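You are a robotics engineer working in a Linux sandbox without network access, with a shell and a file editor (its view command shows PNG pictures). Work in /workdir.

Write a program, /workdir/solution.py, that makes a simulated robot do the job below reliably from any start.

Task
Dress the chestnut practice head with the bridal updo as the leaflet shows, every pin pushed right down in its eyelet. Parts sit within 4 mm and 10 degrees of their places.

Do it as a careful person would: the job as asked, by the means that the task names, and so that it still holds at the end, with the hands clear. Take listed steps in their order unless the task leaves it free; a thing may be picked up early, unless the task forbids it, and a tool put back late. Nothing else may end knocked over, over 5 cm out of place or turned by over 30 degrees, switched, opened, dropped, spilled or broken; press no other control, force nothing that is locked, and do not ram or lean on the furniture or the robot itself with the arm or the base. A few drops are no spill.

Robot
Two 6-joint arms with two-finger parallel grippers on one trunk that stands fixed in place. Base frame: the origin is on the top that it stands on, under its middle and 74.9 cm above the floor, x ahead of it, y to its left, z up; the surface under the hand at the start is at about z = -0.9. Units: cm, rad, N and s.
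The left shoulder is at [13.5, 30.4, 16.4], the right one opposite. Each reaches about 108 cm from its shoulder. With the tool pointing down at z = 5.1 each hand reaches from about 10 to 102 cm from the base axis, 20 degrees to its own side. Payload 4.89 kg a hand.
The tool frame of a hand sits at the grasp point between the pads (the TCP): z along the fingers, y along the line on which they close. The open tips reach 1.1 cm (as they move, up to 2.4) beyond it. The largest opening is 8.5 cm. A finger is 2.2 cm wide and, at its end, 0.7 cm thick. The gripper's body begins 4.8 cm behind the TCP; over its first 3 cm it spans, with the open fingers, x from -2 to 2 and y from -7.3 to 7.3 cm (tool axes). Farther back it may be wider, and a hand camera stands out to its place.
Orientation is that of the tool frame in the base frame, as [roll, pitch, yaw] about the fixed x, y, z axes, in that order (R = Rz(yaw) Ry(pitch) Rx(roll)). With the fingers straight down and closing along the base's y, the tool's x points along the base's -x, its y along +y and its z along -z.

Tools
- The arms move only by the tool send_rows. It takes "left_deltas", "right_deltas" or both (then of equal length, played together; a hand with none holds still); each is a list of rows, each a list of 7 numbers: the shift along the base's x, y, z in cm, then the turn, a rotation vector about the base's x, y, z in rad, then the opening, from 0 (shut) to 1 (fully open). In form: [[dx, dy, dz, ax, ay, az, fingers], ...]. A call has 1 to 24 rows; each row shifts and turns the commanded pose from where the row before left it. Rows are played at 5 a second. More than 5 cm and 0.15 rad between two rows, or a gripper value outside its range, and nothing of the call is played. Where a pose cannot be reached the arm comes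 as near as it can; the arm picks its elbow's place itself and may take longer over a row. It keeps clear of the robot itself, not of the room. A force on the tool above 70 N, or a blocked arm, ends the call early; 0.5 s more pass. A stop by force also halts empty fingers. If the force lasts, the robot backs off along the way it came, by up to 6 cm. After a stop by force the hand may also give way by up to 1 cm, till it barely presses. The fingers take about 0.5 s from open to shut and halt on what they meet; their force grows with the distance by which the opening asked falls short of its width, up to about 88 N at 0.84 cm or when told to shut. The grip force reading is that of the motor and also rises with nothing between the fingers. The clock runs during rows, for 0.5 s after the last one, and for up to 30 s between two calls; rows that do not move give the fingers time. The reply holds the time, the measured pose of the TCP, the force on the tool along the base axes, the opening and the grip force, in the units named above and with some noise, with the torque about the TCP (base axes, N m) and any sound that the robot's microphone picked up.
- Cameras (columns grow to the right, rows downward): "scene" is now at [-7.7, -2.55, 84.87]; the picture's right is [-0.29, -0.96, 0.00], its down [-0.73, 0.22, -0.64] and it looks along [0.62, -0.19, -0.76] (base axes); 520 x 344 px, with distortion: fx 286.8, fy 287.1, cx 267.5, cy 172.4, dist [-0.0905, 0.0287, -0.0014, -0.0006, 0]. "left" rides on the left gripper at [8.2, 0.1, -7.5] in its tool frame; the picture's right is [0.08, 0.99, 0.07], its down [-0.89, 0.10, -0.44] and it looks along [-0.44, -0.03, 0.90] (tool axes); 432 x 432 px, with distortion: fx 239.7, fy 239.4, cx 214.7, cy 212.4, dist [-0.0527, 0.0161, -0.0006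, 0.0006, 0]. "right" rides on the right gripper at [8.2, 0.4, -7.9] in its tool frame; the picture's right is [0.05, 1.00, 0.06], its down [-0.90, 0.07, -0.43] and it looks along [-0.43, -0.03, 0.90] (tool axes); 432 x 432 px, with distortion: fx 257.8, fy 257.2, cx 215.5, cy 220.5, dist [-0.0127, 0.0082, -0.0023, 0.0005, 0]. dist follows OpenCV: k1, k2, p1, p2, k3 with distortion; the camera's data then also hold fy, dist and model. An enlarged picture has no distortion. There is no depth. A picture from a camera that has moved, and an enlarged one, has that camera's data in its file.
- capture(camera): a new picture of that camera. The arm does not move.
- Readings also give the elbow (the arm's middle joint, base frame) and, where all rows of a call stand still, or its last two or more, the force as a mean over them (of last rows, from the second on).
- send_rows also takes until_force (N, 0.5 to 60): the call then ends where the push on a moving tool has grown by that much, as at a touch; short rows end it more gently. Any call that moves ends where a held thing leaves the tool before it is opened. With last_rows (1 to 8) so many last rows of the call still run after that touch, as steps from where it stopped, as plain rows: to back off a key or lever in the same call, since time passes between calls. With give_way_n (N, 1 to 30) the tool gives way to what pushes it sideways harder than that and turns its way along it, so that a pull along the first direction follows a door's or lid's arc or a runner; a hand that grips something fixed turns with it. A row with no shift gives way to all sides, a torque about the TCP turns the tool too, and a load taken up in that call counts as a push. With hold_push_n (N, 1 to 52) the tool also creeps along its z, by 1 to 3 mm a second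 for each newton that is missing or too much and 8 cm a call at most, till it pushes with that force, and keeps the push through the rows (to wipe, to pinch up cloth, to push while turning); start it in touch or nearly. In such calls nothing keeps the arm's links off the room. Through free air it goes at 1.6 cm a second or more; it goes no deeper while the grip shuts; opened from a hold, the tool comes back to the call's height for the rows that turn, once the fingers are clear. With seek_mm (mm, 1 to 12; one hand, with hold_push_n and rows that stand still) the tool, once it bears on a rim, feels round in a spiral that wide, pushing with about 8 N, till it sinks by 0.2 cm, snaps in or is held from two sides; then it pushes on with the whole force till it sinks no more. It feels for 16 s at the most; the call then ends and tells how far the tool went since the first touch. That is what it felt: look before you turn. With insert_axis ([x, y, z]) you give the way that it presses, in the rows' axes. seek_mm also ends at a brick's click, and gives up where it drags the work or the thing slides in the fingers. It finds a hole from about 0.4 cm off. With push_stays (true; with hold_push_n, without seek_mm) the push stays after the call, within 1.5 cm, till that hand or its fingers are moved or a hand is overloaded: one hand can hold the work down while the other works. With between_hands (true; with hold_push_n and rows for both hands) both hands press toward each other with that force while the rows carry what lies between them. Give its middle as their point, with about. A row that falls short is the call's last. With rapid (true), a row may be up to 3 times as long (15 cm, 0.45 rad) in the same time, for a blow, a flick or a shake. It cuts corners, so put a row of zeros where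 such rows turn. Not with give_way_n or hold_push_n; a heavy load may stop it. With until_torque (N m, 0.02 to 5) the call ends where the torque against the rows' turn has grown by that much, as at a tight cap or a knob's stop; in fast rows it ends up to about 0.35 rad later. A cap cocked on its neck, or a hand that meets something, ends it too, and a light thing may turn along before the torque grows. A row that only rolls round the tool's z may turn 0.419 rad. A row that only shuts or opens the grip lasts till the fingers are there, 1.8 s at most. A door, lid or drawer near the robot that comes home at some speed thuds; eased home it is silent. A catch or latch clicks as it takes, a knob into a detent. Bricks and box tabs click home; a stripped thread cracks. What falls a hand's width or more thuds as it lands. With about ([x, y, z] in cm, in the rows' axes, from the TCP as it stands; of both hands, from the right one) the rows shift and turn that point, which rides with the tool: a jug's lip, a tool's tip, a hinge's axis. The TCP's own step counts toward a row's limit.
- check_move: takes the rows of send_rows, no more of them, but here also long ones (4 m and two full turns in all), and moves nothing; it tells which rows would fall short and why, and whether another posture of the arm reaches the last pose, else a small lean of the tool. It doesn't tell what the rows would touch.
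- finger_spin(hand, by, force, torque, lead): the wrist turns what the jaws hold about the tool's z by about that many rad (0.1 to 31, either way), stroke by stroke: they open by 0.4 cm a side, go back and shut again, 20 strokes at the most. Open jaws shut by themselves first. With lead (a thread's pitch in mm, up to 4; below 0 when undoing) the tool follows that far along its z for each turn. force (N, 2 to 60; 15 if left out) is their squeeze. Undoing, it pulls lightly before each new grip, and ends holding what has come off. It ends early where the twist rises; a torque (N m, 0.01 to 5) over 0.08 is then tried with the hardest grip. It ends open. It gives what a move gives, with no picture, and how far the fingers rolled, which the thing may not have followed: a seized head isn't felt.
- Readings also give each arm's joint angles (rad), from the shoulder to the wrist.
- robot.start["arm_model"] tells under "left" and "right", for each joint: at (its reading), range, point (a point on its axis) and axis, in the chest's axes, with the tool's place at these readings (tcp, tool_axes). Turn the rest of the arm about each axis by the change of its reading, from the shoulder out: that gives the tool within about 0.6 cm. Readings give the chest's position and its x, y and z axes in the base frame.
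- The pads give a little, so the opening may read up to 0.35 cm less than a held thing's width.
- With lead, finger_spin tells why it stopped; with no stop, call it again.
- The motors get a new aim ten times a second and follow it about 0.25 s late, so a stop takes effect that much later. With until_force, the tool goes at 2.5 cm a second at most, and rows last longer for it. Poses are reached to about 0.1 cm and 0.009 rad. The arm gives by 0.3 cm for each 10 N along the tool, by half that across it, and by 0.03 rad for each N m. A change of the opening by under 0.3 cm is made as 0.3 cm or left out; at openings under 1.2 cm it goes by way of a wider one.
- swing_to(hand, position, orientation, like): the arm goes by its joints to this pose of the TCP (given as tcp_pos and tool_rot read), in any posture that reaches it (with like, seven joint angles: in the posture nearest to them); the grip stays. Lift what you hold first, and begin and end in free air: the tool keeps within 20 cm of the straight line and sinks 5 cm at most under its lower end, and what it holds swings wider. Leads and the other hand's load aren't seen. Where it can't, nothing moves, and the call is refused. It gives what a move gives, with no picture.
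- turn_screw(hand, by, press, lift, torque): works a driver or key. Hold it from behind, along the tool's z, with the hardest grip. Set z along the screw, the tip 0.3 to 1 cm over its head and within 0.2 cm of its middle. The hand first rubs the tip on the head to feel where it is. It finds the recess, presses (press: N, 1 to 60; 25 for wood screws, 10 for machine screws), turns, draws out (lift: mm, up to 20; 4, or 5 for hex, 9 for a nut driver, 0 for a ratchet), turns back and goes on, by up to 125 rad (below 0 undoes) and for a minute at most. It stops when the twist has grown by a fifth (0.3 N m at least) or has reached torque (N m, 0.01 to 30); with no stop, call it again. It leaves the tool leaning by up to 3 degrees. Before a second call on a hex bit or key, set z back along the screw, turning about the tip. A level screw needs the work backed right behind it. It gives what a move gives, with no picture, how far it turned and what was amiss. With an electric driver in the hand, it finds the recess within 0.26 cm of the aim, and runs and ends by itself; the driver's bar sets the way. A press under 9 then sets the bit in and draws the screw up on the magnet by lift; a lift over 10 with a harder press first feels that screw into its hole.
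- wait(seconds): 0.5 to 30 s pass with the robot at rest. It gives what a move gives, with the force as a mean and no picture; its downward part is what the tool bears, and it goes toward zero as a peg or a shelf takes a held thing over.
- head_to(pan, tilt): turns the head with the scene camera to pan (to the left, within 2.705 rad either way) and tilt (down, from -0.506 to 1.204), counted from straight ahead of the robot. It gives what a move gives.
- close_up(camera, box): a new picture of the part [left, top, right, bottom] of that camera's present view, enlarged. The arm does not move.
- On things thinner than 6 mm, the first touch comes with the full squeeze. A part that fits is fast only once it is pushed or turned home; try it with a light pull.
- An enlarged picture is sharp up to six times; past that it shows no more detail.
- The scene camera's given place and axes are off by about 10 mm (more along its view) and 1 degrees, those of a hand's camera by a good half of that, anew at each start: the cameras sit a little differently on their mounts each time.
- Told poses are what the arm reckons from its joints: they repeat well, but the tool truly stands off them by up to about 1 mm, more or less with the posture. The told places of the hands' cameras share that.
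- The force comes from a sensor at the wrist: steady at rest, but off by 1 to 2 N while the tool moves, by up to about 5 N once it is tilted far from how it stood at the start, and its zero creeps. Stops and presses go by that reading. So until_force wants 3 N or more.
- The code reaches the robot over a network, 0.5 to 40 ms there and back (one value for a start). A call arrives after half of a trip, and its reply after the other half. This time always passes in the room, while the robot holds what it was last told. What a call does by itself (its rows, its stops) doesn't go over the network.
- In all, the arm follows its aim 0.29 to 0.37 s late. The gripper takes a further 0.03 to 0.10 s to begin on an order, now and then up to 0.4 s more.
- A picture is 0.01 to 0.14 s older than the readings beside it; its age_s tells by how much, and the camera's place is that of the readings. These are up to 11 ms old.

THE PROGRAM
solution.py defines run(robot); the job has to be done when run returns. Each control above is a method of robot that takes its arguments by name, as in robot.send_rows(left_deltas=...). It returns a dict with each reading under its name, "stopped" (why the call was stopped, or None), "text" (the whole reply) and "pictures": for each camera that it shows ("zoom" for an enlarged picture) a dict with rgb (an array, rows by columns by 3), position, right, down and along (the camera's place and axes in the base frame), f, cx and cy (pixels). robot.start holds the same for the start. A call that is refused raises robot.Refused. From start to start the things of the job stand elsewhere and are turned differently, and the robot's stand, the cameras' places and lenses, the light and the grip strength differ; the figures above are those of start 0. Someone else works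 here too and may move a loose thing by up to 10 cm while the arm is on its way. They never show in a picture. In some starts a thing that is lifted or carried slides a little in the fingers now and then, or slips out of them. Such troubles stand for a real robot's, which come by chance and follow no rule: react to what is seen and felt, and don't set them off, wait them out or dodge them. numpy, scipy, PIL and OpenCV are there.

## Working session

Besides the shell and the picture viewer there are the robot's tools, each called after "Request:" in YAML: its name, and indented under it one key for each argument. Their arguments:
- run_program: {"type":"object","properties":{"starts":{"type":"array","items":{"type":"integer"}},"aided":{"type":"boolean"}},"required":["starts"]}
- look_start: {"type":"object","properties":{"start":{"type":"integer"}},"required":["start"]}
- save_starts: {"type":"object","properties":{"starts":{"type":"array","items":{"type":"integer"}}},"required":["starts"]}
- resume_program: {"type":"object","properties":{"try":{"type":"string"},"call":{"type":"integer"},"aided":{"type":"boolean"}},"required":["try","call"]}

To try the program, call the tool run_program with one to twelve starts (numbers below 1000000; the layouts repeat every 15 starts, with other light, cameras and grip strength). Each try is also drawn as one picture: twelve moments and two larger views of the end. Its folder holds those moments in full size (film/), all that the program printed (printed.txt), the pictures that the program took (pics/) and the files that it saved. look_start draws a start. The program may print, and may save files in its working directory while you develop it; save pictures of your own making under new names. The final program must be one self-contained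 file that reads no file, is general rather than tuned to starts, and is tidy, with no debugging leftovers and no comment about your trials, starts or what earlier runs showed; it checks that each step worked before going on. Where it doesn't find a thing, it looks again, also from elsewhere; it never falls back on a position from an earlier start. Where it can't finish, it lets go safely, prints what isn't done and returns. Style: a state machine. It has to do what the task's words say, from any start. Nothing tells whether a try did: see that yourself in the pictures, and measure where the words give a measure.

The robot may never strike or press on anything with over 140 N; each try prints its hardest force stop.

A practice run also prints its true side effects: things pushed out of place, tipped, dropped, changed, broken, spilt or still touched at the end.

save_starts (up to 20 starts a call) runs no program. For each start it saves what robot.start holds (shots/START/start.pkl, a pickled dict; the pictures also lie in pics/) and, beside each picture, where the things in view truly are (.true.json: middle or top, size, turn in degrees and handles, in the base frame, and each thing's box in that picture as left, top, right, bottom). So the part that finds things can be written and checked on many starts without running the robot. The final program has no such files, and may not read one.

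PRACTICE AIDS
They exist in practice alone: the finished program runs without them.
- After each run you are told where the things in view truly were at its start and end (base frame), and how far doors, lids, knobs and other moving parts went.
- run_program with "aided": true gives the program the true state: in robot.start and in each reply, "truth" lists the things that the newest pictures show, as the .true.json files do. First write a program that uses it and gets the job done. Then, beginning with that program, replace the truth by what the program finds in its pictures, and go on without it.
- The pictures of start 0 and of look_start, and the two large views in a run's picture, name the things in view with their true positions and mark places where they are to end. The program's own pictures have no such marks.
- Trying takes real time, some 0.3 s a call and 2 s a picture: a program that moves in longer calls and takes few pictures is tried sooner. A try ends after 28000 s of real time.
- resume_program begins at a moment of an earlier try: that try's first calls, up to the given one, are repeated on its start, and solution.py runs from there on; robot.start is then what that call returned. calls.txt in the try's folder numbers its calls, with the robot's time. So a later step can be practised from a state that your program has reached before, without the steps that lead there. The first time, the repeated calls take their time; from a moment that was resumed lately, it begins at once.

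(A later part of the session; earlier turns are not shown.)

Request:
run_program:
  starts: [19,25,28,29,31,30,32,36]

```text
start 19: the program ran to its end; ended at 1861 s after 1087 calls; force stops 0; side effects: none; picture: runs/036_start19/film.png
truly, at the start (base frame, cm): hair bun middle [73.4, -16.9, 1.3], turned 151.0 degrees; plait ring middle [58.7, 24.8, 0.7], turned 122.0 degrees; pin curl middle [91.2, 3.8, 1.8], turned 128.0 degrees; pin curl middle [96.3, 1.1, 1.8], turned -83.0 degrees; pin curl middle [85.2, -0.1, 1.8], turned -159.0 degrees; pin curl middle [79.7, -30.1, 1.8], turned -47.0 degrees; pin curl middle [91.4, -4.2, 1.8], turned -156.0 degrees; pearl pin middle [86.6, 42.6, 2.9], turned 119.0 degrees; blossom pin middle [82.4, 40.3, 2.7], turned 64.0 degrees; blossom pin middle [78.5, 42.3, 2.7], turned -174.0 degrees; pearl pin middle [81.9, 50.8, 2.9], turned 177.0 degrees; blossom pin middle [77.8, 48.5, 2.7], turned 158.0 degrees; pearl pin middle [79.6, 55.0, 2.9], turned 18.0 degrees; blossom pin middle [72.9, 52.5, 2.7], turned 134.0 degrees; rose pin middle [82.7, -20.8, 0.5], turned -165.0 degrees; leaflet middle [53.6, -23.4, 12.8], turned 92.0 degrees
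truly, at the end (base frame, cm): hair bun middle [82.3, 12.7, 22.0], turned 26.0 degrees; plait ring middle [82.4, 12.9, 20.5], turned -171.0 degrees; pin curl middle [85.0, 14.0, 23.2], turned 24.0 degrees; pin curl middle [79.4, 13.2, 23.2], turned 72.0 degrees; pin curl middle [80.8, 10.1, 23.2], turned -37.0 degrees; pin curl middle [81.9, 15.8, 23.2], turned -125.0 degrees; pin curl middle [84.4, 10.5, 23.2], turned -83.0 degrees; pearl pin middle [83.3, 6.9, 21.5], turned 140.0 degrees; blossom pin middle [85.9, 17.8, 21.3], turned -110.0 degrees; blossom pin middle [77.4, 16.3, 21.3], turned -112.0 degrees; pearl pin middle [81.4, 18.8, 21.5], turned 139.0 degrees; blossom pin middle [87.3, 9.3, 21.3], turned -30.0 degrees; pearl pin middle [88.3, 13.8, 21.5], turned 146.0 degrees; blossom pin middle [78.8, 8.0, 21.3], turned -15.0 degrees; rose pin middle [82.3, 12.8, 23.6], turned 44.0 degrees

start 25: the program ran to its end; ended at 1651 s after 1034 calls; force stops 0; side effects: none; picture: runs/036_start25/film.png
truly, at the start (base frame, cm): hair bun middle [52.0, 11.6, 1.2], turned -154.0 degrees; plait ring middle [63.4, 29.2, 0.6], turned 82.0 degrees; pin curl middle [95.2, -27.6, 0.8], turned 97.0 degrees; pin curl middle [85.3, 10.0, 0.8], turned 7.0 degrees; pin curl middle [64.8, -7.8, 0.8], turned 179.0 degrees; pin curl middle [76.8, -2.3, 0.8], turned -8.0 degrees; pin curl middle [78.2, -33.5, 0.8], turned 60.0 degrees; pearl pin middle [78.2, 49.0, 2.7], turned -122.0 degrees; blossom pin middle [74.3, 46.8, 2.5], turned 34.0 degrees; pearl pin middle [76.0, 53.0, 2.7], turned 173.0 degrees; blossom pin middle [72.0, 50.7, 2.5], turned 119.0 degrees; pearl pin middle [73.7, 56.9, 2.7], turned 164.0 degrees; blossom pin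 middle [69.8, 54.7, 2.5], turned -50.0 degrees; pearl pin middle [71.5, 60.9, 2.7], turned 126.0 degrees; blossom pin middle [67.5, 58.7, 2.5], turned -69.0 degrees; rose pin middle [78.1, -17.3, 0.4], turned 42.0 degrees
truly, at the end (base frame, cm): hair bun middle [75.3, 16.4, 21.1], turned -117.0 degrees; plait ring middle [75.4, 16.5, 19.6], turned 102.0 degrees; pin curl middle [74.0, 13.9, 22.3], turned -53.0 degrees; pin curl middle [77.9, 17.7, 22.3], turned 25.0 degrees; pin curl middle [74.9, 19.3, 22.3], turned 33.0 degrees; pin curl middle [77.3, 14.3, 22.3], turned 145.0 degrees; pin curl middle [72.4, 16.9, 22.3], turned -58.0 degrees; pearl pin middle [74.1, 22.3, 20.6], turned -169.0 degrees; blossom pin middle [72.2, 11.6, 20.4], turned -63.0 degrees; pearl pin middle [81.0, 17.8, 20.6], turned 134.0 degrees; blossom pin middle [78.5, 21.4, 20.4], turned 97.0 degrees; pearl pin middle [76.5, 10.8, 20.6], turned 105.0 degrees; blossom pin middle [70.4, 19.7, 20.4], turned -67.0 degrees; pearl pin middle [69.7, 15.3, 20.6], turned -107.0 degrees; blossom pin middle [80.2, 13.4, 20.4], turned -73.0 degrees; rose pin middle [75.3, 16.6, 22.7], turned 24.0 degrees

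start 28: the program ran to its end; ended at 2015 s after 1232 calls; force stops 0; side effects: none; picture: runs/036_start28/film.png
truly, at the start (base frame, cm): hair bun middle [74.7, -12.4, 1.1], turned 4.0 degrees; plait ring middle [52.8, 18.8, 0.5], turned 136.0 degrees; pin curl middle [80.0, -21.8, 1.9], turned -143.0 degrees; pin curl middle [85.2, -13.2, 0.7], turned -18.0 degrees; pin curl middle [72.4, -31.1, 0.7], turned 100.0 degrees; pin curl middle [63.4, -6.5, 1.5], turned 109.0 degrees; pin curl middle [68.7, -31.0, 1.5], turned -117.0 degrees; pearl pin middle [81.3, 29.8, 2.6], turned -98.0 degrees; blossom pin middle [76.8, 30.2, 2.4], turned -177.0 degrees; pearl pin middle [81.7, 34.2, 2.6], turned -151.0 degrees; blossom pin middle [77.2, 34.6, 2.4], turned 146.0 degrees; pearl pin middle [82.1, 38.7, 2.6], turned -174.0 degrees; blossom pin middle [77.6, 39.0, 2.4], turned -79.0 degrees; pearl pin middle [81.3, 46.8, 1.2], turned 50.0 degrees; blossom pin middle [78.0, 43.5, 2.4], turned 85.0 degrees; rose pin middle [55.4, -8.2, 0.3], turned 156.0 degrees
truly, at the end (base frame, cm): hair bun middle [76.8, 4.6, 20.6], turned -58.0 degrees; plait ring middle [76.8, 4.4, 19.1], turned 136.0 degrees; pin curl middle [74.0, 5.6, 21.7], turned -96.0 degrees; pin curl middle [78.3, 2.2, 21.7], turned 48.0 degrees; pin curl middle [74.9, 2.4, 21.7], turned 35.0 degrees; pin curl middle [79.6, 5.4, 21.7], turned -84.0 degrees; pin curl middle [77.0, 7.4, 21.7], turned 180.0 degrees; pearl pin middle [82.5, 4.6, 20.1], turned 28.0 degrees; blossom pin middle [80.9, 0.4, 19.9], turned 13.0 degrees; pearl pin middle [76.9, -1.4, 20.1], turned 22.0 degrees; blossom pin middle [80.7, 8.5, 19.9], turned 104.0 degrees; pearl pin middle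 [71.1, 4.3, 20.1], turned -109.0 degrees; blossom pin middle [72.7, 8.3, 19.9], turned 139.0 degrees; pearl pin middle [76.7, 10.1, 20.1], turned 131.0 degrees; blossom pin middle [72.9, 0.2, 19.9], turned 4.0 degrees; rose pin middle [76.7, 4.5, 22.1], turned 68.0 degrees

start 29: the program ran to its end; ended at 2135 s after 1351 calls; force stops 0; side effects: none; picture: runs/036_start29/film.png
truly, at the start (base frame, cm): hair bun middle [55.8, -18.1, 1.7], turned 41.0 degrees; plait ring middle [47.0, 11.4, 1.1], turned 84.0 degrees; pin curl middle [55.0, -38.3, 1.3], turned 66.0 degrees; pin curl middle [60.4, -32.0, 1.3], turned -4.0 degrees; pin curl middle [67.0, -49.7, 1.3], turned 84.0 degrees; pin curl middle [81.6, -45.9, 1.3], turned 153.0 degrees; pin curl middle [82.1, -20.3, 1.3], turned -61.0 degrees; pearl pin middle [79.4, 14.9, 3.3], turned 102.0 degrees; blossom pin middle [74.5, 15.5, 3.1], turned 1.0 degrees; pearl pin middle [80.0, 19.8, 3.3], turned 35.0 degrees; blossom pin middle [75.1, 20.4, 3.1], turned 132.0 degrees; pearl pin middle [80.5, 24.6, 3.3], turned 173.0 degrees; blossom pin middle [75.7, 25.2, 3.1], turned -157.0 degrees; pearl pin middle [81.1, 29.5, 3.3], turned -62.0 degrees; blossom pin middle [76.3, 30.1, 3.1], turned 156.0 degrees; rose pin middle [70.6, -20.1, 0.9], turned -2.0 degrees
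truly, at the end (base frame, cm): hair bun middle [70.6, -5.2, 23.1], turned 10.0 degrees; plait ring middle [70.4, -5.4, 21.5], turned 44.0 degrees; pin curl middle [55.1, 16.3, 1.3], turned 149.0 degrees; pin curl middle [60.4, -32.0, 1.3], turned -4.0 degrees; pin curl middle [67.8, -3.8, 24.4], turned -107.0 degrees; pin curl middle [81.6, -45.9, 1.3], turned 153.0 degrees; pin curl middle [43.3, 17.5, 1.3], turned -150.0 degrees; pearl pin middle [70.2, -11.6, 22.6], turned 111.0 degrees; blossom pin middle [74.9, -1.0, 22.4], turned 2.0 degrees; pearl pin middle [64.2, -5.2, 22.6], turned 83.0 degrees; blossom pin middle [65.9, -9.8, 22.4], turned 55.0 degrees; pearl pin middle [70.6, 0.8, 22.6], turned 135.0 degrees; blossom pin middle [66.1, -0.9, 22.4], turned 27.0 degrees; pearl pin middle [76.7, -5.5, 22.6], turned 60.0 degrees; blossom pin middle [74.8, -9.9, 22.4], turned -134.0 degrees; rose pin middle [70.6, -20.1, 0.9], turned -2.0 degrees

start 31: the program ran to its end; ended at 1589 s after 935 calls; force stops 0; side effects: none; picture: runs/036_start31/film.png
truly, at the start (base frame, cm): hair bun middle [65.9, -17.7, 1.6], turned 49.0 degrees; plait ring middle [69.9, 15.0, 1.0], turned 133.0 degrees; pin curl middle [74.9, -32.1, 1.1], turned -118.0 degrees; pin curl middle [73.2, -28.6, 1.1], turned 158.0 degrees; pin curl middle [93.3, -8.6, 1.1], turned -96.0 degrees; pin curl middle [87.7, -17.4, 1.1], turned -47.0 degrees; pin curl middle [75.6, -38.7, 1.1], turned -177.0 degrees; pearl pin middle [89.4, 28.0, 3.2], turned 69.0 degrees; blossom pin middle [84.6, 27.3, 3.0], turned -77.0 degrees; pearl pin middle [88.7, 32.9, 3.2], turned 47.0 degrees; blossom pin middle [83.9, 32.2, 3.0], turned 32.0 degrees; pearl pin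 middle [88.0, 37.7, 3.2], turned -142.0 degrees; blossom pin middle [80.6, 37.7, 3.0], turned 71.0 degrees; rose pin middle [67.8, -34.3, 0.7], turned 83.0 degrees; leaflet middle [44.9, -32.3, 13.4], turned 99.0 degrees
truly, at the end (base frame, cm): hair bun middle [79.4, -1.6, 22.9], turned 21.0 degrees; plait ring middle [79.5, -1.6, 21.3], turned 138.0 degrees; pin curl middle [76.4, -0.8, 24.1], turned 62.0 degrees; pin curl middle [82.2, -0.5, 24.1], turned 47.0 degrees; pin curl middle [77.6, -4.3, 24.1], turned 32.0 degrees; pin curl middle [81.3, -4.1, 24.1], turned 51.0 degrees; pin curl middle [79.2, 1.4, 24.1], turned 44.0 degrees; pearl pin middle [79.8, -7.8, 22.3], turned 81.0 degrees; blossom pin middle [83.7, 3.0, 22.1], turned -156.0 degrees; blossom pin middle [84.1, -5.8, 22.1], turned -86.0 degrees; blossom pin middle [74.9, 2.6, 22.1], turned -125.0 degrees; rose pin middle [79.5, -1.6, 24.5], turned -106.0 degrees

start 30: the program ran to its end; ended at 2156 s after 1248 calls; force stops 1, the hardest at 70 N; side effects: none; picture: runs/036_start30/film.png
truly, at the start (base frame, cm): hair bun middle [63.2, -26.2, 0.7], turned -125.0 degrees; plait ring middle [66.1, 6.3, 0.1], turned 84.0 degrees; pin curl middle [54.5, -37.6, 1.1], turned 35.0 degrees; pin curl middle [80.0, -50.0, 0.3], turned 37.0 degrees; pin curl middle [68.1, -66.3, 1.1], turned -159.0 degrees; pin curl middle [79.4, -42.6, 0.3], turned -39.0 degrees; pin curl middle [61.3, -42.6, 1.1], turned 85.0 degrees; pearl pin middle [89.9, 4.1, 2.1], turned 127.0 degrees; blossom pin middle [85.9, -0.8, -0.3], turned 16.0 degrees; pearl pin middle [91.8, 8.0, 2.1], turned 148.0 degrees; blossom pin middle [87.8, 10.0, 1.9], turned -54.0 degrees; pearl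 pin middle [93.8, 12.0, 2.1], turned 137.0 degrees; rose pin middle [60.3, -52.5, -0.1], turned 79.0 degrees; leaflet middle [39.9, -44.1, 12.5], turned 74.0 degrees
truly, at the end (base frame, cm): hair bun middle [77.5, -20.5, 20.1], turned -142.0 degrees; plait ring middle [77.6, -20.4, 18.6], turned 120.0 degrees; pin curl middle [75.2, -18.8, 21.2], turned -90.0 degrees; pin curl middle [78.3, -17.8, 21.2], turned -135.0 degrees; pin curl middle [80.4, -20.4, 21.2], turned -9.0 degrees; pin curl middle [78.4, -23.2, 21.2], turned 175.0 degrees; pin curl middle [75.3, -22.2, 21.2], turned -170.0 degrees; pearl pin middle [72.2, -18.9, 19.6], turned 125.0 degrees; blossom pin middle [74.7, -15.5, 19.4], turned -59.0 degrees; pearl pin middle [76.0, -25.9, 19.6], turned 24.0 degrees; blossom pin middle [80.4, -25.3, 19.4], turned -26.0 degrees; pearl pin middle [79.1, -14.9, 19.6], turned 127.0 degrees; pearl pin middle [83.1, -21.9, 19.6], turned -108.0 degrees; rose pin middle [77.6, -20.6, 21.6], turned 4.0 degrees; leaflet middle [39.9, -44.1, 12.5], turned 74.0 degrees

start 32: the program ran to its end; ended at 2068 s after 1224 calls; force stops 0; side effects: none; picture: runs/036_start32/film.png
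truly, at the start (base frame, cm): hair bun middle [82.8, -11.8, 0.9], turned -110.0 degrees; plait ring middle [57.6, 14.5, 0.3], turned 69.0 degrees; pin curl middle [81.5, -19.1, 0.5], turned -18.0 degrees; pin curl middle [73.7, -33.1, 1.4], turned -127.0 degrees; pin curl middle [67.9, -17.9, 1.4], turned -66.0 degrees; pin curl middle [66.6, -10.8, 1.4], turned -175.0 degrees; pin curl middle [86.3, -41.2, 1.4], turned -36.0 degrees; pearl pin middle [83.2, 19.3, 2.6], turned 167.0 degrees; blossom pin middle [78.1, 19.0, 2.4], turned 129.0 degrees; pearl pin middle [82.8, 24.4, 2.6], turned -57.0 degrees; blossom pin middle [77.8, 24.0, 2.4], turned -48.0 degrees; pearl pin middle [82.5, 29.4, 2.6], turned -156.0 degrees; blossom pin middle [77.4, 29.1, 2.4], turned 144.0 degrees; pearl pin middle [82.2, 34.5, 2.6], turned 10.0 degrees; blossom pin middle [77.1, 34.1, 2.4], turned 173.0 degrees; rose pin middle [75.4, -28.6, 0.1], turned -142.0 degrees
truly, at the end (base frame, cm): hair bun middle [76.9, 1.0, 23.1], turned -125.0 degrees; plait ring middle [77.1, 0.9, 21.5], turned -41.0 degrees; pin curl middle [73.8, 2.1, 24.4], turned -64.0 degrees; pin curl middle [78.9, -1.4, 24.4], turned -114.0 degrees; pin curl middle [80.0, 2.2, 24.4], turned -132.0 degrees; pin curl middle [76.8, 4.2, 24.4], turned -103.0 degrees; pin curl middle [75.1, -1.6, 24.4], turned 100.0 degrees; pearl pin middle [83.6, 1.4, 22.5], turned -158.0 degrees; blossom pin middle [81.4, 5.8, 22.3], turned 49.0 degrees; pearl pin middle [77.6, -5.4, 22.5], turned 79.0 degrees; blossom pin middle [72.8, -4.0, 22.3], turned -118.0 degrees; pearl pin middle [76.6, 7.4, 22.5], turned 172.0 degrees; blossom pin middle [82.0, -3.2, 22.3], turned -64.0 degrees; rose pin middle [77.0, 1.0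, 24.8], turned 36.0 degrees

start 36: the program ran to its end; ended at 1643 s after 1004 calls; force stops 0; side effects: none; picture: runs/036_start36/film.png
truly, at the start (base frame, cm): hair bun middle [60.5, 17.4, 1.2], turned 15.0 degrees; plait ring middle [60.2, 32.5, 0.5], turned 123.0 degrees; pin curl middle [73.0, -20.0, 1.6], turned -107.0 degrees; pin curl middle [80.3, -11.0, 1.6], turned 144.0 degrees; pin curl middle [84.0, -8.8, 0.7], turned 177.0 degrees; pin curl middle [86.9, 4.5, 1.6], turned -39.0 degrees; pin curl middle [99.3, -33.5, 0.7], turned -134.0 degrees; pearl pin middle [84.1, 31.5, 2.9], turned -179.0 degrees; blossom pin middle [79.0, 31.5, 2.7], turned 85.0 degrees; pearl pin middle [84.2, 36.6, 2.9], turned -53.0 degrees; blossom pin middle [79.0, 36.6, 2.7], turned -20.0 degrees; pearl pin middle [84.2, 41.7, 2.9], turned 60.0 degrees; blossom pin middle [79.1, 41.7, 2.7], turned 89.0 degrees; pearl pin middle [84.2, 46.8, 2.9], turned -8.0 degrees; blossom pin middle [79.1, 46.9, 2.7], turned 9.0 degrees; rose pin middle [89.8, -20.1, 4.0], turned -61.0 degrees
truly, at the end (base frame, cm): hair bun middle [80.4, 11.0, 23.5], turned 26.0 degrees; plait ring middle [80.7, 10.9, 21.9], turned 97.0 degrees; pin curl middle [77.1, 11.5, 24.9], turned 1.0 degrees; pin curl middle [83.3, 12.5, 24.9], turned -147.0 degrees; pin curl middle [78.8, 8.1, 24.9], turned -17.0 degrees; pin curl middle [82.7, 8.7, 24.9], turned -147.0 degrees; pin curl middle [79.8, 14.3, 24.9], turned 16.0 degrees; pearl pin middle [79.9, 17.4, 23.0], turned 17.0 degrees; blossom pin middle [76.7, 5.8, 22.7], turned 20.0 degrees; pearl pin middle [87.1, 11.7, 23.0], turned -35.0 degrees; blossom pin middle [85.7, 6.9, 22.7], turned 67.0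 degrees; pearl pin middle [81.5, 4.4, 23.0], turned 93.0 degrees; blossom pin middle [84.7, 16.1, 22.7], turned -71.0 degrees; pearl pin middle [74.3, 10.1, 23.0], turned 15.0 degrees; blossom pin middle [75.5, 14.9, 22.7], turned -148.0 degrees; rose pin middle [80.4, 11.0, 25.3], turned 78.0 degrees
```

```bash
cd /workdir && wc -l src/*.py && python ts.py 036 29 30 2>&1 | cut -c1-260 | head -200
```

```text
   307 src/a_core.py
    73 src/b_cam.py
   202 src/c_see.py
   221 src/d_shape.py
    20 src/dbg.py
    67 src/dbg2.py
   230 src/e_find.py
   275 src/f_arm.py
   153 src/g_bench.py
   295 src/g_plan.py
   401 src/h_job.py
    38 src/x.py
    38 src/x0.py
    66 src/x1.py
    24 src/x2.py
    19 src/x3.py
    72 src/x4.py
    33 src/x5.py
    33 src/x6.py
  2567 total
036_start29 presses 9 proud -0.09..0.05 laydowns 3 maxcpu 20.3
  [6] n=139 carry: the right arm was stopped: stopped in row 4 (right hand): the held thing left the tool; . | bun [ 55.82 -18.11 1.72] [ 0. -0. 1.]
  [16] bun off [-0. 0.18 0.04] turn [-0.03 -0.17 1.98]
  [24] ring off [ 0.16 -0.01 0.06] turn [-0.53 0.36 0.8 ]
  [48] ring off [ 0.1 -0.05 0.06] turn [-0.52 0.36 0.02]
  [100] n=777 lower again curl
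  [114] n=854 lower again curl
  [116] n=870 lower again curl
  [118] n=886 lower again curl
  [119] n=890 align: the curl does not go in. | curl [ 53.78 -37.81 1.23] [-0.91 0.41 -0. ]
  [122] n=908 carry: the left arm was stopped: stopped in row 19 (left hand): the held thing left the tool; . | curl [ 53.78 -37.81 1.23] [-0.91 0.41 -0. ]
  [133] n=1026 lower again curl
  [135] n=1045 lower again curl
  [137] n=1064 lower again curl
  [137] n=1064 lower: the curl does not go in. | curl [ 54.98 -19.92 1.28] [-0.5 0.86 0.02]
  [150] n=1139 lower again curl
  [152] n=1155 lower again curl
  [154] n=1174 lower again curl
  [154] n=1174 lower: the curl does not go in. | curl [43.86 16.37 1.3 ] [ 0.49 -0.87 -0. ]
  [167] n=1239 lower again curl
  [169] n=1255 lower again curl
  [171] n=1273 lower again curl
  [171] n=1273 lower: the curl does not go in. | curl [63.71 7.55 1.3 ] [-0.21 0.98 -0.02]
  [174] n=1279 carry: the left arm was stopped: stopped in row 19 (left hand): the held thing left the tool; . | curl [63.71 7.55 1.3 ] [-0.21 0.98 -0.02]
  [180] n=1348 carry: the left arm was stopped: stopped in row 24 (left hand): the held thing left the tool; . | curl [65.94 19.07 0.87] [ 0. 0. -1.]
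036_start30 presses 14 proud -0.15..0.01 laydowns 5 maxcpu 20.7
  [10] bun off [-0.21 -0.1 0.13] turn [-0.43 0.8 -0.42]
  [17] ring off [-0.19 0.26 0.13] turn [-0.4 0.15 -1.37]
  [27] ring off [-0.1 0.1 0.13] turn [-0.4 0.14 0.37]
  [62] n=472 pick: the fingers missed the blossom. | blossom [93.95 21.25 -0. ] [ 0.73 -0.55 0.4 ]
  [83] n=638 pick: the fingers missed the blossom. | blossom [93.77 21.94 0.01] [ 0.84 -0.38 0.39]
  [88] n=706 pick: the fingers missed the blossom. | blossom [93.49 22.08 0.04] [ 0.84 -0.35 0.43]
  [95] n=785 align: the blossom sits badly in the fingers. | blossom [93.25 22.49 0.12] [ 0.85 -0.26 0.45]
```

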